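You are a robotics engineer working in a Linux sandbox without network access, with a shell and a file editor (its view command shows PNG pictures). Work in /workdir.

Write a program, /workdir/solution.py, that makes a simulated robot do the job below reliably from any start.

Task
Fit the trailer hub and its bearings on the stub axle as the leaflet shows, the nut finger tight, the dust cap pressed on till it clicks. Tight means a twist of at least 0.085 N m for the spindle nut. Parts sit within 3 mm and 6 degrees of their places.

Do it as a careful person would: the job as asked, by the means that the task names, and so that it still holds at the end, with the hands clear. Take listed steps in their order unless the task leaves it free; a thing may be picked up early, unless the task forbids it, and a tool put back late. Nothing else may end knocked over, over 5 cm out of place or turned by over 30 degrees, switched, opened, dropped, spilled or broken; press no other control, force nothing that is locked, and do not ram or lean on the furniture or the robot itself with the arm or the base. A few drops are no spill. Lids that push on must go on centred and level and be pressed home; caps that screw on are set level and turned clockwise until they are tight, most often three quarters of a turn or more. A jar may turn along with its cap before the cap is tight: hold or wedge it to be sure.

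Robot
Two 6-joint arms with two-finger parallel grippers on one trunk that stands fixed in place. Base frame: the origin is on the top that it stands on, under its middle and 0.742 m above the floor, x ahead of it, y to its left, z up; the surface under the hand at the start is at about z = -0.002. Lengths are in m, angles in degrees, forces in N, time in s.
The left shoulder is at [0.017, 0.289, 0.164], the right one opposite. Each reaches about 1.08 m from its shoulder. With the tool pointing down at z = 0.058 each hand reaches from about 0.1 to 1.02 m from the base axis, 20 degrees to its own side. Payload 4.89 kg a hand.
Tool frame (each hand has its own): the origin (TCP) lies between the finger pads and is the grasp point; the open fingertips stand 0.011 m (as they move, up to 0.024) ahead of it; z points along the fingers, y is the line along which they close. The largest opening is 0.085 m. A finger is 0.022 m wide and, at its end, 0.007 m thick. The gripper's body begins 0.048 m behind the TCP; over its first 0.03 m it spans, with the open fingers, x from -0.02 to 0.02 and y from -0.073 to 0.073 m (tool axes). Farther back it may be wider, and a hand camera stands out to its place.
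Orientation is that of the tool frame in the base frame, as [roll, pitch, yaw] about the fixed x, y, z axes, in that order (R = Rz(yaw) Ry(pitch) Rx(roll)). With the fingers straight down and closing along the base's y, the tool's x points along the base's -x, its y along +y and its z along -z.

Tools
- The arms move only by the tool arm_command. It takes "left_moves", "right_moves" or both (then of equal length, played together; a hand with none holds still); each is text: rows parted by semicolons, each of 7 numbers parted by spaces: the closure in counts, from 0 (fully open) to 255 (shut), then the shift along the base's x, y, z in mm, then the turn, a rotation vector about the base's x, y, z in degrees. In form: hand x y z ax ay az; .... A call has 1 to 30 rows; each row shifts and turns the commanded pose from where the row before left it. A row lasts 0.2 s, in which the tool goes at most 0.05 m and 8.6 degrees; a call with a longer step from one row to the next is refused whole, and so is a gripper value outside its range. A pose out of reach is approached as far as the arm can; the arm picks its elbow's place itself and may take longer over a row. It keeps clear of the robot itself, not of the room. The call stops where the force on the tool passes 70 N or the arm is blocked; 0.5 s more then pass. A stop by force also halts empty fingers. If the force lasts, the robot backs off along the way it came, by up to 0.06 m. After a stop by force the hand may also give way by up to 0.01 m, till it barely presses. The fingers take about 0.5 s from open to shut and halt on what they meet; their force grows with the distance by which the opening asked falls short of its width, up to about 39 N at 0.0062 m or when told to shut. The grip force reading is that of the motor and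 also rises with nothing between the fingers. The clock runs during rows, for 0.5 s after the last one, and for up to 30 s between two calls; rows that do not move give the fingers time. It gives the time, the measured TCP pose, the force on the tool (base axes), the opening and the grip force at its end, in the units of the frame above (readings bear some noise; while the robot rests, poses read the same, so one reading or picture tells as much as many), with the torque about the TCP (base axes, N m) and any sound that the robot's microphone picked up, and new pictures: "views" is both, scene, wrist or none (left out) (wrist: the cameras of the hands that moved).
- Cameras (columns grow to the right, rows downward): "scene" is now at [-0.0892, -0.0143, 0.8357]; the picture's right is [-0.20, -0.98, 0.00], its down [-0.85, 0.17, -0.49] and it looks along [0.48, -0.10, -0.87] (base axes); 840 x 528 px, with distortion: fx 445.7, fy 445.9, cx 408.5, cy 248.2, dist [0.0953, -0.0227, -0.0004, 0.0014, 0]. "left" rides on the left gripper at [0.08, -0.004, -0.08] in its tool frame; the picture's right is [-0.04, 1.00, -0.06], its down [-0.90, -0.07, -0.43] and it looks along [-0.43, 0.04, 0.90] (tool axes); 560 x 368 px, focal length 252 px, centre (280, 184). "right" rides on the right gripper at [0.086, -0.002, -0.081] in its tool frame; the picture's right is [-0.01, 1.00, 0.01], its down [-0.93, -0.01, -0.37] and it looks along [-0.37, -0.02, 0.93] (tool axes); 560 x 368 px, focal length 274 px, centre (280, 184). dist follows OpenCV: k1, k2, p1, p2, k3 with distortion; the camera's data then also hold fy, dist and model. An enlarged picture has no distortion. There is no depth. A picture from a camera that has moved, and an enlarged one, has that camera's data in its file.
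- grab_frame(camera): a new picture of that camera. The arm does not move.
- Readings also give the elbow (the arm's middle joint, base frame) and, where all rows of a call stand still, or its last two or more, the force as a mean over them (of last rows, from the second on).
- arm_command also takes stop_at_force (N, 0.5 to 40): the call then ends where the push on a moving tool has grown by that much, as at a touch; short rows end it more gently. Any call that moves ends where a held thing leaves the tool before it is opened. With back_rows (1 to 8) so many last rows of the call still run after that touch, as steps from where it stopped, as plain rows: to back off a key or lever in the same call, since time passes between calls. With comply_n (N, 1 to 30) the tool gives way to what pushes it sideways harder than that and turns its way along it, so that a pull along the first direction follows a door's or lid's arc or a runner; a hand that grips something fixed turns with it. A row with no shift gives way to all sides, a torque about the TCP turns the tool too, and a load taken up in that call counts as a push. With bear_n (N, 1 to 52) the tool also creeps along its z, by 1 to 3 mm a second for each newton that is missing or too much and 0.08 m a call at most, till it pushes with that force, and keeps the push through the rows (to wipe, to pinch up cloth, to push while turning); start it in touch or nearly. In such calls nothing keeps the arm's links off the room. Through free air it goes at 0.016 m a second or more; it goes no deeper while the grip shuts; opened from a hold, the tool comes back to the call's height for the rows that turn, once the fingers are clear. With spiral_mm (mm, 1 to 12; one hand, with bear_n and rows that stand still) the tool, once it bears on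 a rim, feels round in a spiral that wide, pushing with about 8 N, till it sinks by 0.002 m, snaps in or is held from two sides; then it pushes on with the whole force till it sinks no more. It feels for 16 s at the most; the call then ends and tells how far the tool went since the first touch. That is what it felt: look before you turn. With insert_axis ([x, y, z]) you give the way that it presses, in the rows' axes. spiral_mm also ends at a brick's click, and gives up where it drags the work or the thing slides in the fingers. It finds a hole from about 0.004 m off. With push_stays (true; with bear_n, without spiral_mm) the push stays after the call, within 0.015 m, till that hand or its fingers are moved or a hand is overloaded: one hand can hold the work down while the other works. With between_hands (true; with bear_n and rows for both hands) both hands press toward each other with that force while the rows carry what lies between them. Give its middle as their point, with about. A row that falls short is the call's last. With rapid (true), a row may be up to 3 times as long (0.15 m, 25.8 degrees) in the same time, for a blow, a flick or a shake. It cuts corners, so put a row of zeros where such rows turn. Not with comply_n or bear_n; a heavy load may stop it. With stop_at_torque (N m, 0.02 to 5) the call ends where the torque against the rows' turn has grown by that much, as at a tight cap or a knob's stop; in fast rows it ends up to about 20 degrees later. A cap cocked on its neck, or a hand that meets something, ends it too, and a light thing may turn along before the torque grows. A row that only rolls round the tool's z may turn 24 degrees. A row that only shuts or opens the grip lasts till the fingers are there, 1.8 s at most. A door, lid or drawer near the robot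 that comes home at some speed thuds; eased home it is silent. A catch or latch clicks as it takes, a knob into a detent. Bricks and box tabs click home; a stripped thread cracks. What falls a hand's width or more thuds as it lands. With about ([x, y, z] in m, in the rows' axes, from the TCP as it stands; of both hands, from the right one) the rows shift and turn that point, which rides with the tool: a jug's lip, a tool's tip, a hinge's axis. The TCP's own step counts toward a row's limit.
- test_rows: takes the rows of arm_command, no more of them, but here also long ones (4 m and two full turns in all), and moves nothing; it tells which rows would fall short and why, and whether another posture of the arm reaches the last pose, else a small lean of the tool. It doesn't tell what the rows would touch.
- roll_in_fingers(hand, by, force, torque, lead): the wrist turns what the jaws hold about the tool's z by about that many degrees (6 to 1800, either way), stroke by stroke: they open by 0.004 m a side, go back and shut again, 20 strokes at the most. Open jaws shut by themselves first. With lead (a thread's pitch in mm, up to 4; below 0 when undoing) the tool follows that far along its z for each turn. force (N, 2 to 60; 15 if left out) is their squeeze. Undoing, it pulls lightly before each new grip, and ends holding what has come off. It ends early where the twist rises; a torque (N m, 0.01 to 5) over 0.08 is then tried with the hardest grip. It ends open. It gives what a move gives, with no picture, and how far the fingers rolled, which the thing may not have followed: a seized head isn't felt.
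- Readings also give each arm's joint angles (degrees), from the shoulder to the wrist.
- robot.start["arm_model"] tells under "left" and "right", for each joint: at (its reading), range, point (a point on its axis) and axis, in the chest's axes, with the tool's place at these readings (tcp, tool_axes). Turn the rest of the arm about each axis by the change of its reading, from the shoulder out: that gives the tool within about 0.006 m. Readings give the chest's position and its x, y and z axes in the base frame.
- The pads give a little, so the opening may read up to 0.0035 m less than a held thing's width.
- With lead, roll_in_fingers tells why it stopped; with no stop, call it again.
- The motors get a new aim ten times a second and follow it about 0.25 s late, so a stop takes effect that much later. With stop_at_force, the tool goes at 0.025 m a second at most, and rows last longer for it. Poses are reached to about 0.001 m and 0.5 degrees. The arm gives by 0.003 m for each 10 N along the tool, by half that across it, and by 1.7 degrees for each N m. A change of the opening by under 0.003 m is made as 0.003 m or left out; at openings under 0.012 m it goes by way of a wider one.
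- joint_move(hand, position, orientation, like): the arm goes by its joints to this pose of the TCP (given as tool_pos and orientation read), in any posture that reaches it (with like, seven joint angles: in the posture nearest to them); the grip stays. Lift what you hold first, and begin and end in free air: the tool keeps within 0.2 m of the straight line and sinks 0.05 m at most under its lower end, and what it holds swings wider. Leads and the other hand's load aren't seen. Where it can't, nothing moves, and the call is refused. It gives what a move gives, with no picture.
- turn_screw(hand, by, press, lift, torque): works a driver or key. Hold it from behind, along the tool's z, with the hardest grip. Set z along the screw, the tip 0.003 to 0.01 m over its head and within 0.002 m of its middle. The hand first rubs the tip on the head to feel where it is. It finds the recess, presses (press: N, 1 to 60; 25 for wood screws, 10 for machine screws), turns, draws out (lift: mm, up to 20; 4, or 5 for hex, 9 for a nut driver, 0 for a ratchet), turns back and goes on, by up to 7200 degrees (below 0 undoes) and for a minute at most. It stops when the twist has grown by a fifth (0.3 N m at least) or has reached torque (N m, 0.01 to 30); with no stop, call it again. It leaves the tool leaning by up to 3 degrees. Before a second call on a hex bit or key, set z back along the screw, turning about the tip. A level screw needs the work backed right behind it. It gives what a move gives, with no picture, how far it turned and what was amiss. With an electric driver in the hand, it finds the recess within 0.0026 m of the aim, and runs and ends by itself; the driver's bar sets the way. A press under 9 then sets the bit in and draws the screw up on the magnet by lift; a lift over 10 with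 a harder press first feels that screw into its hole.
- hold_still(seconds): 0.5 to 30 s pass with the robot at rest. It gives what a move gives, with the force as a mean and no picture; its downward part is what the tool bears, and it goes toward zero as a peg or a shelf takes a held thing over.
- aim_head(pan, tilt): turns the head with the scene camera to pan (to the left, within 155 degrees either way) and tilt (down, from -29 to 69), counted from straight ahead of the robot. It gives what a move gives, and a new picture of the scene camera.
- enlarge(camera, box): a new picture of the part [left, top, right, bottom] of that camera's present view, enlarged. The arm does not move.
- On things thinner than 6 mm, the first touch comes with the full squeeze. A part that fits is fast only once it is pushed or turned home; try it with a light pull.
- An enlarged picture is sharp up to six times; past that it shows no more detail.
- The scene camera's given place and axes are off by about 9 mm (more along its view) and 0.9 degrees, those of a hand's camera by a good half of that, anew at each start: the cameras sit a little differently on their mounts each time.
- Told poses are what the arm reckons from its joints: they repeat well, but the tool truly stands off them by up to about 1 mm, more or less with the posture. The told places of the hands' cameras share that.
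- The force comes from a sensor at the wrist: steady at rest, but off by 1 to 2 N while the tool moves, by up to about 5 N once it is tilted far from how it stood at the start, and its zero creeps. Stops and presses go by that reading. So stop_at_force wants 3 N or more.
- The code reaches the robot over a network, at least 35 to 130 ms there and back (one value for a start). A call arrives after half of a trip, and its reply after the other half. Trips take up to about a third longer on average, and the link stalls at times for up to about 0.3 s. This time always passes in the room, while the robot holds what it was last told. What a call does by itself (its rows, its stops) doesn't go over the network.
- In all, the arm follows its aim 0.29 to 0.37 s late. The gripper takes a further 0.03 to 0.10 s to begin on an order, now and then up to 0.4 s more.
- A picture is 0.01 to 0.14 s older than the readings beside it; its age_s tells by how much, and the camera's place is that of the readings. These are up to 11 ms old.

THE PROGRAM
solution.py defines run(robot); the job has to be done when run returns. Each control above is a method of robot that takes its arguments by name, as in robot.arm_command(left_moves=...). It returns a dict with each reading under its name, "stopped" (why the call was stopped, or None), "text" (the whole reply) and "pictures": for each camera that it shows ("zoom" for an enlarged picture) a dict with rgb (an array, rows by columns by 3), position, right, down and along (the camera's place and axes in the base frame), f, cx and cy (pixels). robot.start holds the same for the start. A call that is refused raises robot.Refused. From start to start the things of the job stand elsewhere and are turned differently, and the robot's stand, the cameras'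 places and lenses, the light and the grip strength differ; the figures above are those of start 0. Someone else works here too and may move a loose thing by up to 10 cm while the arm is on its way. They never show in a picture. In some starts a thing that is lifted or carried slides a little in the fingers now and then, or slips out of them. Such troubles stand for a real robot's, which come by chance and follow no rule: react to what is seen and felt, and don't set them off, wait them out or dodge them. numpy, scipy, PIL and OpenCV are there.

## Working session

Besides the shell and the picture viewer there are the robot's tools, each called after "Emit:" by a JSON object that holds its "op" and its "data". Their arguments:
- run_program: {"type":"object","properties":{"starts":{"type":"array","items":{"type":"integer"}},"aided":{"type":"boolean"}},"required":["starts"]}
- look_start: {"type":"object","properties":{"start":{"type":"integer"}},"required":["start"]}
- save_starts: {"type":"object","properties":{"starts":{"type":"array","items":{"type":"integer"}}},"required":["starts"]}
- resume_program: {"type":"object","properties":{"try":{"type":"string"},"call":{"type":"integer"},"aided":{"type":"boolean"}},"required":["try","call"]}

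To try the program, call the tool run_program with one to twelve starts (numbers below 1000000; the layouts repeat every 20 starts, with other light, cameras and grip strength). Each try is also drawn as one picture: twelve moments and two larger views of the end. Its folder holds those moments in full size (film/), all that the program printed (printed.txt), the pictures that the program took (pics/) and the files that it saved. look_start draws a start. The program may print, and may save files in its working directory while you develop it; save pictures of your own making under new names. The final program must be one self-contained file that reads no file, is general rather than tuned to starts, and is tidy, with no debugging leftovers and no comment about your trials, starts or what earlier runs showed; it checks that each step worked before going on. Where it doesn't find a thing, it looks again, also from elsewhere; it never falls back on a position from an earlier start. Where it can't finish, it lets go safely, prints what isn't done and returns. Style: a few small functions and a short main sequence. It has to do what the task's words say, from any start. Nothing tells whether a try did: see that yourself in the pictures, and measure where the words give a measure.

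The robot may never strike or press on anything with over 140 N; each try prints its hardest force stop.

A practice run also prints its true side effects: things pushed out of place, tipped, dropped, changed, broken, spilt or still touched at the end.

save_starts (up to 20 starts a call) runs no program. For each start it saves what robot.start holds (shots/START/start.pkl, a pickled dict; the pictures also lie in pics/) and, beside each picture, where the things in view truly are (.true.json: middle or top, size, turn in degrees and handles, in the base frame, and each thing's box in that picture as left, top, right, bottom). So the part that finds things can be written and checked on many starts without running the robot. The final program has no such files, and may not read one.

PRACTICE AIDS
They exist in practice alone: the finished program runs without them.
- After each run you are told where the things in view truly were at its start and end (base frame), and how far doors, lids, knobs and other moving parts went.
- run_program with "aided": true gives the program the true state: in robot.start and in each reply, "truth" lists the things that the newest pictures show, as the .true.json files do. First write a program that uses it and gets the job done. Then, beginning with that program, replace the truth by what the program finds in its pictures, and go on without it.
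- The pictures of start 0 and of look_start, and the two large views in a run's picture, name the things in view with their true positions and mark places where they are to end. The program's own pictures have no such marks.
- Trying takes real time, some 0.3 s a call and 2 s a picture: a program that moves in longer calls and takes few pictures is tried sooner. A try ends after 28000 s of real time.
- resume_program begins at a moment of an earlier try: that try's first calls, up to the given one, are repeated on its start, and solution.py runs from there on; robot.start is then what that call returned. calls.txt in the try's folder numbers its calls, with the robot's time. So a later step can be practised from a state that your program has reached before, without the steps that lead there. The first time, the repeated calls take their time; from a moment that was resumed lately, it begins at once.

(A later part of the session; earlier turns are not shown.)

```bash
cd /workdir/dev && wc -l src/*.py && cat src/a_geometry.py src/b_shapes.py src/c_vision.py
```

```text
  106 src/a_geometry.py
   91 src/b_shapes.py
  189 src/c_vision.py
  150 src/d_arm.py
   37 src/e_bench.py
   91 src/f_axle.py
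  155 src/g_finding.py
  415 src/h_job.py
 1234 total
"""Fits a trailer hub on its stub axle: large bearing, hub, small bearing, washer, nut, retainer, cap.

Things are found by fitting the edges of their shapes to enlarged pictures. The stub axle serves as
the target against which the cameras' mounts are corrected, and gives the size of the whole kit.
"""
from collections import namedtuple
from functools import cached_property
from operator import itemgetter

import cv2
import numpy as np
from numpy.lib.stride_tricks import sliding_window_view
from scipy import ndimage
from scipy.optimize import least_squares
from scipy.spatial.transform import Rotation

MM = 0.001
UP = np.array([0.0, 0.0, 1.0])
first = itemgetter(0)


class Trouble(Exception):
    """A step did not work; it may be tried again."""


# ---------------------------------------------------------------- geometry

def turn(vector):
    """Rotation matrix of a rotation vector in degrees."""
    return Rotation.from_rotvec(np.array(vector, float), degrees=True).as_matrix()


def turn_of(matrix):
    return Rotation.from_matrix(matrix).as_rotvec(degrees=True)


def lean_of(axis):
    """Rotation vector that tips the vertical onto axis."""
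    side = np.cross(UP, axis) + [1e-12, 0, 0]
    return side / norm(side) * np.degrees(np.arctan2(norm(side), axis[2]))


def norm(vectors):
    return np.linalg.norm(vectors, axis=-1)


def unit(vectors):
    return vectors / (norm(vectors)[..., None] + 1e-12)


def wrap(angle, period=360):
    return (angle + period / 2) % period - period / 2


def circle(radius, z=0.0, count=48, start=0.0):
    angles = np.radians(start + np.arange(count) * 360 / count)
    return np.column_stack([radius * np.cos(angles), radius * np.sin(angles), np.full(count, z)])


class Pose:
    """A position p with axes R."""

    def __init__(self, p=(0, 0, 0), R=np.eye(3)):
        self.p, self.R = np.array(p, float), R

    def __matmul__(self, other):
        return Pose(self.place(other.p), self.R @ other.R)

    def place(self, points):
        return np.asarray(points) @ self.R.T + self.p

    def inverse(self):
        return Pose(-self.p @ self.R, self.R.T)

    def shifted(self, by):
        return Pose(self.p + by, self.R)

    def at_height(self, z):
        return Pose([*self.p[:2], z], self.R)

    @property
    def axis(self):
        return self.R[:, 2]

    @property
    def tilt(self):
        return norm(lean_of(self.axis))

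    @property
    def yaw(self):
        level = turn(-lean_of(self.axis)) @ self.R
        return np.degrees(np.arctan2(level[1, 0], level[0, 0]))


OVER = Pose(R=np.diag([-1.0, 1.0, -1.0]))


def upright(p, yaw=0.0, lean=(0, 0, 0)):
    return Pose(p, turn(lean) @ turn(UP * yaw))


def downward(p, yaw=0.0, lean=(0, 0, 0)):
    """Tool pose with the fingers pointing down."""
    return upright(p, yaw, lean) @ OVER


# ---------------------------------------------------------------- shapes

# Half sections as (radius, height) in mm at nominal size, the way up in which they are fitted.
SECTIONS = {
    "large bearing": [(13.7, 1.2), (14.9, 0), (21.2, 0), (23.25, 0.7), (20.25, 15.5), (18.25, 16), (14.9, 16),
                      (13.7, 14.7)],
    "hub": [(24, 0), (28, 0), (28, 13), (61.9, 13), (61.9, 20), (61.1, 21.1), (27.9, 21), (27.8, 47.6), (23.3, 48),
            (22.45, 56), (20.1, 56), (17.55, 45.2), (14.65, 45.1), (14.65, 16)],
    "small bearing": [(9.7, 1.2), (10.9, 0), (15.2, 0), (17.15, 0.4), (20.2, 15.4), (18.2, 16), (10.9, 16),
                      (9.7, 14.7)],
    "washer": [(9.75, 0.5), (18.45, 0), (18.45, 4), (10.4, 4), (9.7, 3.2)],
    "nut": [(9.25, 0), (13.5, 0), (13.5, 13), (9.25, 13)],
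    "retainer": [(16, 0), (17.9, 0.3), (17.85, 9.2), (16.95, 10.9), (9.65, 10.9), (9.65, 8), (16, 8)],
    "cap": [(0, 2), (23.4, 0), (26.6, 0), (26.9, 2.5), (25.3, 4), (24.5, 43.5), (0, 46)],
    "axle": [(0, 12), (41.8, 12), (41.8, 20), (17, 22), (17, 37), (23.4, 37), (23.4, 42.7), (20, 44), (17, 45),
             (13.45, 45), (13.45, 62), (9.45, 88), (9, 131), (6.85, 135), (0, 135)],
}
SYMMETRY = {"nut": 60, "hub": 90}
REVERSIBLE = ("washer", "nut")
STUD = [(6, 21), (6, 41.8), (4.8, 43)]
CROWN_HEIGHT = 16 * MM
AXLE_HEIGHT = 135 * MM
PLATE_SIZE = np.array([148, 148, 12]) * MM
AXLE_BOLTS = np.vstack([circle(90.4, 16.8, 4, 45), circle(33, 27.6, 4, 45)]) * MM


def edge_loops(name):
    """The closed edges of a thing at nominal size, as rings of points."""
    loops = [circle(r, z, start=3.75) * MM for r, z in SECTIONS[name] if r > 0]
    if name == "nut":
        for loop in loops[1:3]:
            loop[:, :2] /= np.cos(np.radians(wrap(33.75 + 7.5 * np.arange(48), 60)))[:, None]
    if name == "hub":
        loops += [(stud + circle(r, z, 16)) * MM for stud in circle(50, 0, 4, 45) for r, z in STUD]
    if name == "axle":
        loops += [bolt + circle(4.9 * MM, count=12) for bolt in AXLE_BOLTS]
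        rim = circle(1, 1, 160, 1)
        rim[:, :2] /= 2 * abs(rim[:, :2]).max(1, keepdims=True)
        loops.append(rim * PLATE_SIZE)
    return loops


class Shape:
    """A turned or hexagonal body, with sample points along its edges."""

    CELL = 0.25 * MM

    def __init__(self, name, scale=1.0):
        self.name, self.scale = name, scale
        section = np.array(SECTIONS[name]) * MM * scale
        self.radius = section[:, 0].max()
        self.height = CROWN_HEIGHT * scale if name == "retainer" else section[:, 1].max()
        self.loops = [loop * scale for loop in edge_loops(name)]
        self.points = np.vstack(self.loops)
        self.tangents = np.vstack([np.roll(loop, -1, 0) - np.roll(loop, 1, 0) for loop in self.loops])
        self.flanks = np.array([(r + dr / dz * up, z + up, dr / dz)
                                for (r, z), (dr, dz) in zip(section, np.diff(section, axis=0)) if dz > 2 * abs(dr)
                                for up in np.arange(1.2 * MM, dz - MM, 1.6 * MM)])
        corners = np.round(section / self.CELL).astype(np.int32) + [0, 2]
        solid = cv2.fillPoly(np.zeros(corners.max(0)[::-1] + 3, np.uint8), [corners], 1)
        self.solid = cv2.erode(solid, np.ones((3, 3), np.uint8)).astype(bool)
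        self.probe_steps = np.geomspace(0.8 * MM, self.height + self.radius, 24)

    def middle(self, pose):
        return pose.place(UP * self.height / 2)

    def posed(self, middle, R):
        return Pose(middle - R[:, 2] * self.height / 2, R)

    def flank_lines(self, eye):
        """Points and directions of the nut's corners, or of the lines where round flanks turn away from eye."""
        r, z, slope = self.flanks.T
        if self.name == "nut":
            r, angles = r / np.cos(np.pi / 6), np.outer(np.arange(6) * np.pi / 3, np.ones(len(r)))
        else:
            grazing = np.arccos(np.clip((r + slope * (eye[2] - z)) / (np.hypot(*eye[:2]) + 1e-9), -1, 1))
            angles = np.arctan2(eye[1], eye[0]) + np.outer([-1, 1], grazing)
        outward = np.dstack([np.cos(angles), np.sin(angles), 0 * angles])
        return np.vstack(outward * r[:, None] + np.outer(z, UP)), np.vstack(outward * slope[:, None] + UP)

    def edges(self, eye, every):
        """Points and directions of the edges that can be seen from eye, all in the body's own frame."""
        points, tangents = (np.vstack(pair)[::every] for pair in zip((self.points, self.tangents), self.flank_lines(eye)))
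        rays, tangents = unit(eye - points), unit(tangents)
        x, y, z = points.T[..., None] + rays.T[..., None] * self.probe_steps
        rows = np.clip(z / self.CELL + 2.5, 0, len(self.solid) - 1).astype(int)
        columns = np.minimum(np.sqrt(x * x + y * y) / self.CELL + 0.5, self.solid.shape[1] - 1).astype(int)
        seen = ~self.solid[rows, columns].any(1) & (abs((rays * tangents).sum(1)) < 0.96)
        return points[seen], tangents[seen]


# ---------------------------------------------------------------- pictures

BORDER = 100


def correction(values):
    """Pose from a shift in mm and a turn in degrees."""
    return Pose(values[:3] * MM, turn(values[3:6]))


class View:
    """A picture together with the pose of its camera."""

    def __init__(self, picture, fix=Pose()):
        self.rgb, self.f = picture["rgb"], picture["f"]
        self.centre = np.array([picture["cx"], picture["cy"]]) - 0.5
        self.size = np.array(self.rgb.shape[1::-1])
        self.told = Pose(picture["position"], np.column_stack([picture[k] for k in ("right", "down", "along")]))
        self.pose = self.told @ fix
        self.hidden = lambda points: np.zeros(len(points), bool)
        self.responses = {}

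    def project(self, points, pose=None):
        local = (pose or self.pose).inverse().place(points)
        return local[..., :2] / np.maximum(local[..., 2:], 1e-3) * self.f + self.centre

    def on_plane(self, pixel, z):
        ray = self.pose.R @ [*(pixel - self.centre), self.f]
        return self.pose.p + ray * (z - self.pose.p[2]) / ray[2]

    def pixel_size(self, point):
        return max((point - self.pose.p) @ self.pose.axis, 0.02) / self.f

    def shows(self, pixels):
        return np.all((pixels > 2) & (pixels < self.size - 3), axis=-1)

    def colours(self, points):
        return sample(self.smooth, self.project(points)) ** 2

    @cached_property
    def smooth(self):
        return cv2.GaussianBlur(np.sqrt(self.rgb.astype(np.float32)), (0, 0), 1.0)

    @cached_property
    def slopes(self):
        return slopes(self.smooth)

    def response(self, shrink):
        """Per direction (eight in a half turn), how clearly the shrunken picture has an edge there."""
        if shrink not in self.responses:
            small = cv2.resize(self.smooth, None, fx=1 / shrink, fy=1 / shrink, interpolation=cv2.INTER_AREA)
            across, down, grain = slopes(small)
            xx, xy, yy = (across * across).sum(2), (across * down).sum(2), (down * down).sum(2)
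            maps = [np.uint8(255 * np.maximum((xx - yy) * cos + 2 * xy * sin, 0) / (xx + yy + (5 * grain) ** 2))
                    for cos, sin, _ in circle(1, count=8).tolist()]
            self.responses[shrink] = np.pad(maps, ((0, 0), (BORDER, BORDER), (BORDER, BORDER)))
        return self.responses[shrink]

    def outline(self, shape, pose, every=1):
        """The edge points that nothing hides, their pixels and their normals in the picture."""
        own, tangents = shape.edges(pose.inverse().place(self.pose.p), every)
        points = pose.place(own)
        pixels = self.project(points)
        along = unit(self.project(pose.place(own + 0.1 * MM * tangents)) - pixels)
        seen = ~self.hidden(points)
        return points[seen], pixels[seen], along[seen, ::-1] * [1, -1]


def sample(image, pixels):
    grid = np.asarray(pixels, np.float32)
    flat = grid.reshape(-1, grid.shape[-2], 2)
    values = cv2.remap(image, flat, None, cv2.INTER_LINEAR, borderMode=cv2.BORDER_CONSTANT)
    return values.reshape(grid.shape[:-1] + image.shape[2:])


def slopes(image):
    """Colour gradients across and down, and their usual size where there is no edge."""
    across, down = cv2.Sobel(image, -1, 1, 0) / 8, cv2.Sobel(image, -1, 0, 1) / 8
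    grain = np.percentile(np.sqrt((across[::3, ::3] ** 2 + down[::3, ::3] ** 2).sum(2)), 40)
    return across, down, max(grain, 0.012)


def nearest_edges(view, pixels, normals, spread):
    """For each pixel, the distance along its normal to the edges near it, and how sure that is."""
    steps = np.arange(-np.ceil(2.5 * spread) - 1, np.ceil(2.5 * spread) + 2)
    lines = pixels[:, None] + normals[:, None] * steps[:, None]
    across, down, grain = view.slopes
    gx, gy = sample(across, lines), sample(down, lines)
    nx, ny = normals[:, None, :1], normals[:, None, 1:]
    strength, askew = norm(gx * nx + gy * ny), norm(gx * ny - gy * nx)[:, 1:-1]
    before, peak, after = strength[:, :-2], strength[:, 1:-1], strength[:, 2:]
    offsets = steps[1:-1] + np.clip(0.5 * (after - before) / np.maximum(2 * peak - before - after, 1e-6), -1, 1)
    weights = (peak >= before) * (peak > after) * peak ** 2 / (peak ** 2 + (3 * askew) ** 2 + (3 * grain) ** 2)
    weights = weights ** 2 * np.exp(-0.5 * (offsets / spread) ** 2)
    return (weights * offsets).sum(1) / (weights.sum(1) + 1e-9), weights.max(1) * view.shows(pixels)


def by_direction(normals):
    """Weights that average over the edge points facing each of four ways; a score is the worst of these."""
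    weights = (circle(1, 0, 8)[:4, :2] @ normals.T) ** 2
    return (weights / weights.sum(1, keepdims=True)).astype(np.float32)


def fit_pose(shape, pose, view, rise=5.0, tip=5.0):
    """Draws pose onto the edges in the view. Returns the share of its edges that were found, and the pose.

    rise (mm) and tip (degrees) say how readily the height and the tilt give way.
    """
    stiffness = np.diag(1 / np.array([5 * MM, 5 * MM, rise * MM, *np.radians([tip, tip, 5])]) ** 2)
    score = 0.0
    for spread in np.multiply([1.6, 1.2, 0.9, 0.7, 0.5, 0.4, 0.3, 0.25, 0.25], MM):
        middle = shape.middle(pose)
        points, pixels, normals = view.outline(shape, pose)
        if len(points) < 12:
            return 0.0, pose
        width = max(spread / view.pixel_size(middle), 0.9)
        offsets, sure = nearest_edges(view, pixels, normals, width)
        local = view.pose.inverse().place(points)
        gain = np.column_stack([normals, -(normals * local[:, :2]).sum(1) / local[:, 2]])
        gain = gain * view.f / local[:, 2:] @ view.pose.R.T
        jacobian = np.hstack([gain, np.cross(points - middle, gain)])
        weighted = jacobian.T * sure / width ** 2
        step = np.linalg.solve(stiffness + weighted @ jacobian, weighted @ offsets)
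        pose = shape.posed(middle + step[:3], turn(np.degrees(step[3:])) @ pose.R)
        score = float((by_direction(normals) @ sure).min())
    return score, pose


def best_spin(shape, pose, view):
    """Turns the nut or the hub about its axis to where its corners or studs suit the picture best."""

    def edges_found(spun):
        return nearest_edges(view, *view.outline(shape, spun)[1:], 1.5)[1].mean()

    half = SYMMETRY[shape.name] / 2
    return max((pose @ Pose(R=turn(UP * spin)) for spin in np.arange(-half, half, 1.5)), key=edges_found)


def slide(shape, pose, view, reach, grain=0.8 * MM):
    """Slides pose level, by up to reach, to where its outline suits the picture best: (score, pose)."""
    middle = shape.middle(pose)
    shrink = max(1, round(grain / view.pixel_size(middle)))
    span = min(int(reach / view.pixel_size(middle) / shrink) + 1, BORDER // 2 - 1)
    windows = sliding_window_view(view.response(shrink), (2 * span + 1, 2 * span + 1), axis=(1, 2))
    _, pixels, normals = view.outline(shape, pose, every=len(shape.points) // 200 + 1)
    if len(pixels) < 12:
        return 0.0, pose
    corners = np.clip((pixels + 0.5) // shrink + BORDER - span, 0, np.array(windows.shape[2:0:-1]) - 1).astype(int)
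    directions = np.round(np.arctan2(normals[:, 1], normals[:, 0]) * 8 / np.pi).astype(int) % 8
    scores = np.tensordot(by_direction(normals), windows[directions, corners[:, 1], corners[:, 0]], 1)
    _, best, _, at = cv2.minMaxLoc(scores.min(0))
    target = view.on_plane(view.project(middle) + (np.array(at) - span) * shrink, middle[2])
    return best, pose.shifted(target - middle)


def best_fit(shape, guesses, view, reach, keep=4, rise=5.0):
    """Slides every guess over the view and fits the most promising ones: (score, pose).

    The first guess has the expected tilt; another tilt has to fit clearly better to be believed.
    """
    slid = [slide(shape, guess, view, reach) for guess in guesses]
    expected = fit_pose(shape, slid[0][1], view, rise, tip=0.001)
    best = max((fit_pose(shape, pose, view, rise) for _, pose in sorted(slid, key=first)[-keep:]), key=first)
    if shape.name in SYMMETRY and best[0] > 0.15:
        expected = fit_pose(shape, best_spin(shape, expected[1], view), view, rise, tip=0.001)
        best = fit_pose(shape, best_spin(shape, best[1], view), view, rise)
    return best if best[0] > 1.1 * expected[0] else expected


class Camera:
    """Takes enlarged pictures. fix is the correction of its mount; carrier() the pose of what it rides on."""

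    def __init__(self, robot, name, carrier=Pose):
        self.robot, self.name, self.carrier, self.fix = robot, name, carrier, Pose()
        self.whole = View(robot.grab_frame(camera=name)["pictures"][name])
        self.mount = carrier().inverse() @ self.whole.told

    def look(self, point=None, radius=None):
        """A picture of what lies within radius of point, or of the whole field of view."""
        size = self.whole.size
        half = middle = size / 2
        if point is not None:
            self.whole.pose = self.carrier() @ self.mount @ self.fix
            half = size * np.clip(radius / self.whole.pixel_size(point) / size[1], 1 / 12, 1 / 2)
            middle = np.clip(self.whole.project(point), half, size - half)
        box = np.round([*(middle - half), *(middle + half)]).astype(int).tolist()
        return View(self.robot.enlarge(camera=self.name, box=box)["pictures"]["zoom"], self.fix)
```

```bash
cd /workdir/dev && cat src/d_arm.py src/e_bench.py src/f_axle.py
```

```text
# ---------------------------------------------------------------- arms

OPENING = 85.3 * MM
PARK_HEIGHT = 0.34


def fingertip(width):
    """How far the fingertips stand ahead of the TCP at an opening; they swing on links."""
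    return np.sqrt((57.5 * MM) ** 2 - (width / 2 - 5.7 * MM) ** 2) - 33 * MM


def hand_points(width):
    """Points on the fingers, the gripper's body, its camera and the wrist, in the tool frame."""
    fingers = [(x * MM, side * (width / 2 + y * MM), fingertip(width) - back * MM)
               for side in (-1, 1) for x in np.linspace(-11, 11, 5) for back in range(0, 61, 10)
               for y in np.linspace(0, 7 + 0.42 * back, 3 + back // 15)]
    body = [(x, y, -0.048) for x in np.linspace(-0.02, 0.02, 5) for y in np.linspace(-1, 1, 15) * (width / 2 + 0.032)]
    camera = [(x, y, -0.062) for x in np.linspace(0.06, 0.11, 5) for y in np.linspace(-0.045, 0.045, 8)]
    return np.vstack([fingers, body, camera, circle(0.045, -0.078, 24), circle(0.08, -0.22, 12), circle(0.15, -0.22, 24)])


class Arm:
    """One arm. aim is the pose last commanded, pose the one last measured, held that of its load in the tool frame."""

    def __init__(self, robot, side, reading):
        self.robot, self.side, self.closure = robot, side, 0
        self.held, self.axle, self.clicked = None, None, False
        self.inward = 1 if side == "right" else -1
        model = reading["arm_model"][side]
        self.base = (np.array(model["point"][0]) + reading["chest position"]) * [1, 1, 0]
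        self.wrist_offset = norm(np.subtract(model["point"][5], model["point"][4]))
        self.note(reading)
        self.aim = self.pose
        self.camera = Camera(robot, side, lambda: self.pose)

    def note(self, reply):
        def read(name):
            return np.array(reply[f"{self.side}_{name}"])

        self.pose = Pose(read("tool_pos"), Rotation.from_euler("xyz", read("orientation"), degrees=True).as_matrix())
        self.force, self.torque, self.width = read("force"), read("ft_torque"), float(read("width"))
        self.clicked |= "heard: snap" in reply["text"]
        return reply

    def heading(self, point):
        """Direction of the forearm with the tool at point: the middle of the wrist's range of yaw."""
        x, y, _ = point - self.base
        aside = np.arcsin(min(1, self.wrist_offset / np.hypot(x, y)))
        return np.degrees(np.arctan2(y, x) - self.inward * aside)

    def path(self, start, end, step=0.04, swing=False):
        """Poses one row apart, on a straight line or swinging round the arm's base."""
        ends = []
        for pose in (start, end):
            x, y, z = pose.p - self.base
            heading = self.heading(pose.p)
            ends.append([*pose.p, np.hypot(x, y), np.degrees(np.arctan2(y, x)),
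                         heading + wrap((pose @ OVER).yaw - heading), *lean_of(-pose.axis)])
        change = np.subtract(ends[1], ends[0])
        arc = np.radians(change[4]) * max(ends[0][3], ends[1][3])
        length = norm([arc, change[2], change[3]] if swing else change[:3])
        count = int(max(length / step, (abs(change[5]) + norm(change[6:])) / 8)) + 1
        return [downward(self.base + turn(UP * v[4]) @ [v[3], 0, v[2]] if swing else v[:3], v[5], v[6:])
                for v in np.linspace(*ends, count + 1)[1:]]

    def rows(self, poses):
        steps = [[*(b.p - a.p) / MM, *turn_of(b.R @ a.R.T)] for a, b in zip([self.aim, *poses], poses)]
        text = "; ".join(f"{self.closure} " + " ".join(f"{v:.4f}" for v in step) for step in steps)
        return {f"{self.side}_moves": text}

    def can_follow(self, poses):
        """Whether the arm gets through these poses, swinging from one to the next."""
        way = []
        for start, end in zip([self.aim, *poses], poses):
            way += self.path(start, end, swing=True)[::-6][::-1]
        return "fall short" not in self.robot.test_rows(**self.rows(way))["text"]

    def follow(self, poses, **options):
        """Plays poses as rows. Returns whether a touch that was asked for ended them."""
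        for start in range(0, len(poses), 30):
            batch = poses[start:start + 30]
            stopped = self.note(self.robot.arm_command(**self.rows(batch), **options))["stopped"]
            self.aim = self.pose if stopped else batch[-1]
            if stopped and "as much as was asked" in stopped:
                return True
            if stopped and "left the tool" in stopped and not self.held:
                return False
            if stopped:
                raise Trouble(stopped)
        return False

    def error(self, goal):
        return max(norm(self.pose.p - goal.p), norm(turn_of(self.pose.R @ goal.R.T)) * MM)

    def move(self, *poses, step=0.04, swing=False):
        """Goes through free air by way of these poses, and makes sure that it has arrived."""
        goal = poses[-1]
        way = [row for start, end in zip([self.aim, *poses], poses) for row in self.path(start, end, step, swing)]
        for _ in range(3):
            self.follow(way + [goal] * 3)
            if self.error(goal) < 1.1 * MM:
                return
            self.aim = self.pose
            way = self.path(self.aim, goal, 0.01)
        if self.error(goal) > 3 * MM:
            raise Trouble(f"the {self.side} arm does not get there")

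    def feel(self, end, force=4, step=1.5 * MM):
        """Goes slowly toward end until it touches something. Returns whether it did."""
        way = unit(end.p - self.aim.p)
        touched = self.follow(self.path(self.aim, end, step), stop_at_force=force)
        if touched:
            self.aim = end.shifted(way * ((self.pose.p - end.p) @ way))
        return touched

    def travel(self, goal, relief, load=np.empty((0, 3)), lowest=0.0):
        """Swings over to goal, no higher than the hand and its load need to pass over the height map."""
        way = [self.aim, *self.path(self.aim, goal, 0.025, swing=True)]
        points, grown = np.vstack([hand_points(self.width), load]), cv2.dilate(relief, np.ones((13, 13), np.uint8))
        wanting = [(height_at(grown, pose.place(points)) - pose.place(points)[:, 2]).max() + pose.p[2] for pose in way]
        heights = np.maximum(ndimage.maximum_filter1d(wanting, 3) + 0.018, lowest)
        heights[[0, -1]] = np.maximum(heights[[0, -1]], [self.aim.p[2], goal.p[2]])
        heights = np.minimum(np.maximum.accumulate(heights), np.maximum.accumulate(heights[::-1])[::-1])
        self.move(*(pose.at_height(z) for pose, z in zip(way, heights)), goal, step=0.03)

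    def jaws(self, width):
        closure = int(np.clip(round(255 * (1 - width / OPENING)), 0, 255))
        if closure != self.closure:
            self.closure = closure
            self.follow([self.aim] * 3)

    def look(self, point=None, radius=None):
        """A picture by the hand's camera that knows what the fingers hide."""
        view, tool, width = self.camera.look(point, radius), self.pose.inverse(), self.width

        def hidden(points):
            x, y, z = np.linspace(tool.place(points), tool.place(view.pose.p), 16).T
            return ((abs(x) < 12 * MM) & (abs(y) > width / 2 - 0.5 * MM) & (z < fingertip(width) + MM)).any(1)

        view.hidden = hidden
        return view

    def park(self):
        """Swings the arm round behind its base, out of the way of the other arm and of the head's view."""
        spot = self.base + turn(UP * -138 * self.inward) @ [0.5, 0, PARK_HEIGHT]
        if norm(self.pose.p - spot) > 0.02:
            self.move(self.aim.at_height(max(self.aim.p[2], PARK_HEIGHT)))
            self.move(downward(spot, self.heading(spot)), swing=True)


# ---------------------------------------------------------------- the bench

MAP_CELL = 2 * MM
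MAP_CORNER = np.array([-0.14, -0.62])
MAP_POINTS = MAP_CORNER + np.moveaxis(np.mgrid[:480, :700], 0, -1) * MAP_CELL


def from_above(view, z):
    """The picture laid out on the map at height z, in units of the bench's own colour."""
    colours = view.colours(np.dstack([MAP_POINTS, np.full(MAP_POINTS.shape[:2], z)]))
    return colours / np.median(colours[90:330, 130:530], axis=(0, 1))


def patches(mask, trim):
    """The connected patches of a mask that survive trimming by so many cells."""
    kernel = np.ones((trim, trim), np.uint8)
    labels, count = ndimage.label(cv2.morphologyEx(ndimage.binary_fill_holes(mask).astype(np.uint8), cv2.MORPH_OPEN, kernel))
    return [labels == k + 1 for k in range(count)]


def rectangle(patch):
    """Middle, sides and yaw (within 45 degrees) of the smallest rectangle round a patch."""
    middle, sides, yaw = cv2.minAreaRect((MAP_POINTS[patch] / MM).astype(np.float32))
    sides = sides if abs(wrap(yaw, 180)) <= 45 else sides[::-1]
    return np.array(middle) * MM, np.array(sides) * MM, wrap(yaw, 90)


def blue_plates(view):
    """Rough poses of the blue squares with something in their middle, the likeliest first."""
    red, green, blue = np.moveaxis(from_above(view, PLATE_SIZE[2]), -1, 0)
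    mask = blue > 0.6 * (red + green) + 0.15
    boxes = [rectangle(patch) for patch in patches(mask, 3)]
    boxes.sort(key=lambda box: norm(box[1] - PLATE_SIZE[:2]))
    return [upright([*middle, 0], yaw) for middle, sides, yaw in boxes
            if min(sides) > 0.1 and mask[norm(MAP_POINTS - middle) < 0.04].mean() < 0.8]


# ---------------------------------------------------------------- the axle as a target for the cameras

AXLE_MARKS = np.vstack([AXLE_BOLTS, UP * AXLE_HEIGHT])
SIGHTINGS = [(0, 0, (0, 0, -0.19)), (90, 0, (0, 0, -0.07)), (30, 25, (-0.02, 0.05, -0.07)),
             (-30, -20, (0.03, -0.05, -0.07)), (-75, 0, (0, 0, -0.07)), (0, 0, (0, 0, -0.06))]
MARK_RADII = np.array([4.5] * 4 + [5.0] * 4 + [6.8]) * MM


def bright_spot(view, rim):
    """Pixel at the middle of the bright face expected inside the points rim; NaN if it is not there."""
    outline = view.project(rim)
    area = cv2.contourArea(outline.astype(np.float32))
    span = int(1.3 * np.sqrt(area))
    grid = np.round(outline.mean(0)) + np.moveaxis(np.mgrid[-span:span + 1, -span:span + 1], 0, -1)
    light = sample(view.smooth, grid)[..., :2].mean(2) ** 2
    core = norm(grid - outline.mean(0)) < 0.3 * np.sqrt(area)
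    face, ground = np.percentile(light[core], 70), np.median(light)
    labels, _ = ndimage.label(light > 0.6 * face + 0.4 * ground)
    spot = labels == np.bincount(labels[core], labels[core] > 0).argmax()
    if face < 1.15 * ground or not 0.65 < spot.sum() / area < 1.35 or not view.shows(grid[spot]).all():
        return np.full(2, np.nan)
    return grid[spot].mean(0)


def axle_marks(view, guess):
    """Pixels of the bolt heads and of the tip of the bare axle."""
    guesses = [Pose(view.pose.p + (guess.p - view.pose.p) * far, guess.R @ turn(UP * yaw))
               for far in np.arange(0.88, 1.13, 0.03) for yaw in (-3, 0, 3)]
    score, pose = best_fit(Shape("axle"), guesses, view, 0.04)
    marks = np.array([bright_spot(view, pose.place(mark + circle(r))) for mark, r in zip(AXLE_MARKS, MARK_RADII)])
    return marks if score > 0.2 and np.isfinite(marks[:, 0]).sum() >= 4 else marks * np.nan


def adjust(views, marks, axle, scale=None, tip_height=np.nan):
    """Solves for the camera's correction and, unless the scale is given, for the axle's pose and size."""

    def unpack(x):
        return correction(x), upright(axle.p + x[6:9] * MM, axle.yaw + x[9]), (scale or 1) + x[10] / 100

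    def misfit(x):
        fix, pose, size = unpack(x)
        points = pose.place(AXLE_MARKS * size)
        errors = np.ravel([(view.project(points, view.told @ fix) - seen) * view.pixel_size(axle.p) / (0.2 * MM)
                           for view, seen in zip(views, marks)])
        errors = np.append(errors, (points[-1, 2] - tip_height) / (0.1 * MM))
        return np.concatenate([errors[np.isfinite(errors)], x[:3] / 8, x[3:6] / 0.8, x[6:] / (1e-3 if scale else 1e3)])

    if np.isfinite(marks).any(axis=(1, 2)).mean() < 0.6:
        raise Trouble("the stub axle was not recognised")
    solution = least_squares(misfit, np.zeros(11))
    solution = least_squares(misfit, solution.x, loss="soft_l1")
    if np.median(abs(solution.fun)) > 2.5:
        raise Trouble("the views of the stub axle do not agree")
    return unpack(solution.x)


def touch_down(arm, width, start, end, step=MM):
    """Lowers the fingertips round the axle from height start toward end. Returns where they touch."""
    arm.jaws(width)
    arm.move(over_axle(arm, start + fingertip(width)))
    arm.feel(over_axle(arm, end + fingertip(width)), step=step)
    arm.follow([arm.aim.shifted(-UP * 1.5 * MM)] * 3)
    return fingertip_height(arm)


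def over_axle(arm, height):
    return downward(arm.axle.place(UP * height), arm.heading(arm.axle.p))


def fingertip_height(arm):
    return arm.pose.p[2] - fingertip(arm.width) - arm.axle.p[2]


def calibrate(arm, rough):
    """Looks at the axle from several sides and touches its tip. Returns the kit's scale."""
    arm.axle, views = rough, []
    arm.move(over_axle(arm, PARK_HEIGHT), swing=True)
    for yaw, pitch, offset in SIGHTINGS:
        pose = over_axle(arm, AXLE_HEIGHT) @ Pose(R=turn(UP * yaw) @ turn([0, pitch, 0])) @ Pose(offset)
        if arm.can_follow([pose]):
            arm.move(pose, swing=True)
            views.append(arm.camera.look(rough.p + UP * 0.02, 0.125))
    marks = [axle_marks(view, rough) for view in views]
    _, arm.axle, scale = adjust(views, marks, rough)
    tip = arm.axle.p[2] + touch_down(arm, 0, AXLE_HEIGHT * scale + 8 * MM, AXLE_HEIGHT * scale - 8 * MM)
    arm.move(arm.aim.shifted(UP * 0.05))
    arm.jaws(OPENING)
    arm.camera.fix, arm.axle, scale = adjust(views, marks, rough, tip_height=tip)
    return scale
```

```bash
cd /workdir/dev && cat src/g_finding.py; cat sub.py; cat build.sh
```

```text
# ---------------------------------------------------------------- finding the parts

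def white_box(white, size, yaws):
    """Where a rectangle of this size best covers a white area and leaves its surroundings free."""
    cells = np.moveaxis(np.mgrid[-130:131, -130:131], 0, -1) * MAP_CELL
    fits = []
    for yaw in yaws:
        beyond = (abs(cells @ turn(UP * yaw)[:2, :2]) - np.divide(size, 2)).max(2)
        inside, border = beyond < 0, (beyond >= 0) & (beyond < 12 * MM)
        match = cv2.filter2D(white, -1, inside / inside.sum() - border / border.sum(), borderType=cv2.BORDER_REPLICATE)
        fits.append((match.max(), yaw, *MAP_POINTS.reshape(-1, 2)[match.argmax()]))
    _, yaw, x, y = max(fits)
    return upright([x, y, 0], yaw)


def slab(near, far, half_width, z):
    return np.array([[near, -half_width, z], [far, -half_width, z], [far, half_width, z], [near, half_width, z]])


def map_cells(points):
    cells = np.round((points[..., :2] - MAP_CORNER) / MAP_CELL).astype(np.int32)
    return np.clip(cells, 0, np.array(MAP_POINTS.shape[:2], np.int32) - 1)


def height_at(relief, points):
    cells = map_cells(points)
    return relief[cells[..., 0], cells[..., 1]]


def raised(relief, loops):
    """The height map with everything inside each loop raised to that loop's height."""
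    tops = np.full_like(relief, -1)
    for loop in sorted(loops, key=lambda points: points[:, 2].max()):
        cv2.fillConvexPoly(tops, cv2.convexHull(map_cells(loop)[:, ::-1].copy()), float(loop[:, 2].max()))
    return np.maximum(relief, tops)


def round_spots(view):
    """Pixels round which edges run in all directions."""
    size = view.pixel_size(view.on_plane(view.size / 2, 0))
    shrink = max(1, round(0.8 * MM / size))
    blur, maps = 12 * MM / size / shrink, view.response(shrink)[:, BORDER:-BORDER, BORDER:-BORDER]
    density = np.sort([cv2.GaussianBlur(edges, (0, 0), blur) for edges in maps], axis=0)[:4].mean(0)
    peaks = (density == ndimage.maximum_filter(density, int(2 * blur) + 1)) & (density > 1.3 * np.median(density))
    return (np.argwhere(peaks)[:, ::-1] + 0.5) * shrink - 0.5


def distinct_spots(views):
    """The round spots of all views as (view, pixel), each from the view that has it nearest its middle."""
    spots = [(view, pixel) for view in views for pixel in round_spots(view)]
    kept, places = [], []
    for view, pixel in sorted(spots, key=lambda spot: abs(spot[1] / spot[0].size - 0.5).max()):
        place = view.on_plane(pixel, 0)
        if all(norm(place - other) > 0.012 for other in places):
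            kept.append((view, pixel))
            places.append(place)
    return kept


def attitudes(name, tilts):
    """Ways for a part to lie: leaning by each of the tilts to each side, and turned where that shows."""
    return [turn(UP * side) @ turn([0, tilt, 0]) @ turn(UP * spin)
            for tilt in tilts if tilt <= 90 or name not in REVERSIBLE
            for side in range(0, 360, 360 if tilt % 180 == 0 else 20 if 45 < tilt < 135 else 45)
            for spin in ((0, 20, 40) if name == "nut" else [0])]


def colours_suit(shape, pose, view):
    """The retainer alone is brass, and the washer is about as dark as the bench."""
    points, middle = view.outline(shape, pose)[0], shape.middle(pose)
    grey = np.percentile(view.rgb[::8, ::8], 35, axis=(0, 1)) + 1
    colours = view.colours(np.vstack([middle + (points - middle) * inward for inward in (0.85, 0.95)])) / grey
    brass = np.percentile(colours @ [0.5, 0.5, -1] / (colours.sum(1) + 0.5), 67) > 0.1
    face = shape.height * (pose.axis @ (view.pose.p - middle) > 0)
    dark = np.median(view.colours(pose.place(circle(0.76 * shape.radius, face))) / grey) < 1.7
    return brass == (shape.name == "retainer") and (dark or shape.name != "washer")


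TILTS = (0, 12, 24, 78, 90, 102, 156, 168, 180)
TRAY_SIZE = (0.166, 0.206)
POST = np.array([-0.04, 0.06, 0])


class Bench:
    """What stands where: the fixed things as a height map, and the parts' poses as last seen."""

    def __init__(self, view, axle, scale):
        self.axle, self.scale, self.z = axle, scale, axle.p[2]
        self.shapes = {name: Shape(name, scale) for name in SECTIONS}
        self.poses, self.tumbled = {"axle": axle}, set()
        white = ndimage.binary_fill_holes(from_above(view, self.z + 4 * MM).min(2) > 1.5).astype(np.float32)
        tray = white_box(white, TRAY_SIZE, [axle.yaw]).at_height(self.z)
        white[MAP_POINTS[..., 0] < axle.p[0] + 0.1] = 0
        self.leaflet = white_box(white, (0.12, 0.42), range(-20, 21, 2)).at_height(self.z) @ Pose([-0.06, 0, 0])
        loops = [tray.place(slab(-0.083, 0.083, 0.103, 8 * MM)), tray.place(POST + circle(12 * MM, 18 * MM))]
        loops += [self.leaflet.place(slab(z / 2 - 0.005, 0.2, 0.23, z)) for z in np.arange(0.01, 0.31, 0.01)]
        self.ground = raised(np.full(MAP_POINTS.shape[:2], self.z, np.float32), loops)

    def relief(self, without=()):
        return raised(self.ground, [pose.place(loop) for name, pose in self.poses.items() if name not in without
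                                    for loop in self.shapes[name].loops])

    def free_spots(self, radius):
        """Points on the bare bench with nothing within radius of them."""
        size = int(2 * radius / MAP_CELL)
        grown = cv2.dilate(self.relief(), np.ones((size, size), np.uint8))
        spots = np.array([[x, y, self.z] for x in np.arange(0.15, 0.55, 0.04) for y in np.arange(-0.3, 0.34, 0.04)])
        return spots[height_at(grown, spots) < self.z + MM]

    def on_leaflet(self, point):
        x, y, _ = self.leaflet.inverse().place(point)
        return x > 0 and abs(y) < 0.21 + 0.3 * x

    def resting(self, shape, R, view, pixel, relief):
        """The pose with attitude R whose middle is seen at pixel and that rests on what lies there."""
        ray = np.linspace(view.on_plane(pixel, self.z + 0.1), view.on_plane(pixel, self.z), 51)
        below = -((shape.points - UP * shape.height / 2) @ R[2]).min()
        return shape.posed(ray[np.argmax(ray[:, 2] - below <= height_at(relief, ray))], R)

    def recognise(self, name, view, pixel, reach, relief, tilts=TILTS, **options):
        """The best fit of a part, lying any way up, near pixel: (score, pose)."""
        shape = self.shapes[name]
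        guesses = [self.resting(shape, R, view, pixel, relief) for R in attitudes(name, tilts)]
        return best_fit(shape, guesses, view, reach, **options)

    def sightings(self, name, spots, relief):
        """Fits of a part at the few spots that promise most."""
        tilts = TILTS if name in self.tumbled else TILTS[:3]
        shape, lies = self.shapes[name], attitudes(name, tilts[::2])
        hits = []
        for view, pixel in spots:
            slid = (slide(shape, self.resting(shape, R, view, pixel, relief), view, 0.012 + shape.radius / 3, 1.5 * MM)
                    for R in lies)
            score, pose = max(slid, key=first)
            hits.append((score, view, view.project(shape.middle(pose))))
        for _, view, pixel in sorted(hits, key=first)[-6:]:
            score, pose = self.recognise(name, view, pixel, 0.008, relief, tilts, keep=2, rise=0.3)
            if score > 0.28 and colours_suit(shape, pose, view):
                yield score, name, pose

    def survey(self, names, views, ruled_out):
        """The best (score, pose) of each named part. ruled_out lists (name, place) pairs that proved wrong."""
        relief = self.relief(without=names)
        spots = [spot for spot in distinct_spots(views) if not self.on_leaflet(spot[0].on_plane(spot[1], 0.02))]
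        finds = [find for name in names for find in self.sightings(name, spots, relief)]
        found, taken = {}, [self.axle.p]
        for score, name, pose in sorted(finds, key=first, reverse=True):
            middle = self.shapes[name].middle(pose)
            places = taken + [place for other, place in ruled_out if other == name]
            if name not in found and norm((middle - places)[:, :2]).min() > 0.022:
                found[name] = score, pose
                taken.append(middle)
        return found


import glob
def sub(a,b,files=None):
    hits=[f for f in (files or sorted(glob.glob('/workdir/dev/src/*.py'))) if a in open(f).read()]
    assert len(hits)==1 and open(hits[0]).read().count(a)==1,(a,hits)
    s=open(hits[0]).read(); open(hits[0],'w').write(s.replace(a,b))
def between(a,b,new):
    hits=[f for f in sorted(glob.glob('/workdir/dev/src/*.py')) if a in open(f).read()]
    assert len(hits)==1,(a,hits)
    s=open(hits[0]).read(); i=s.index(a); j=s.index(b,i+len(a)) if b else len(s); open(hits[0],'w').write(s[:i]+new+s[j:])
cd /workdir/dev; cat src/*.py devtools.py spy.py "$@" > ../solution.py; python3 -m pyflakes ../solution.py 2>/dev/null | grep -v redefin; python3 -c "import ast;ast.parse(open('/workdir/solution.py').read())"
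```

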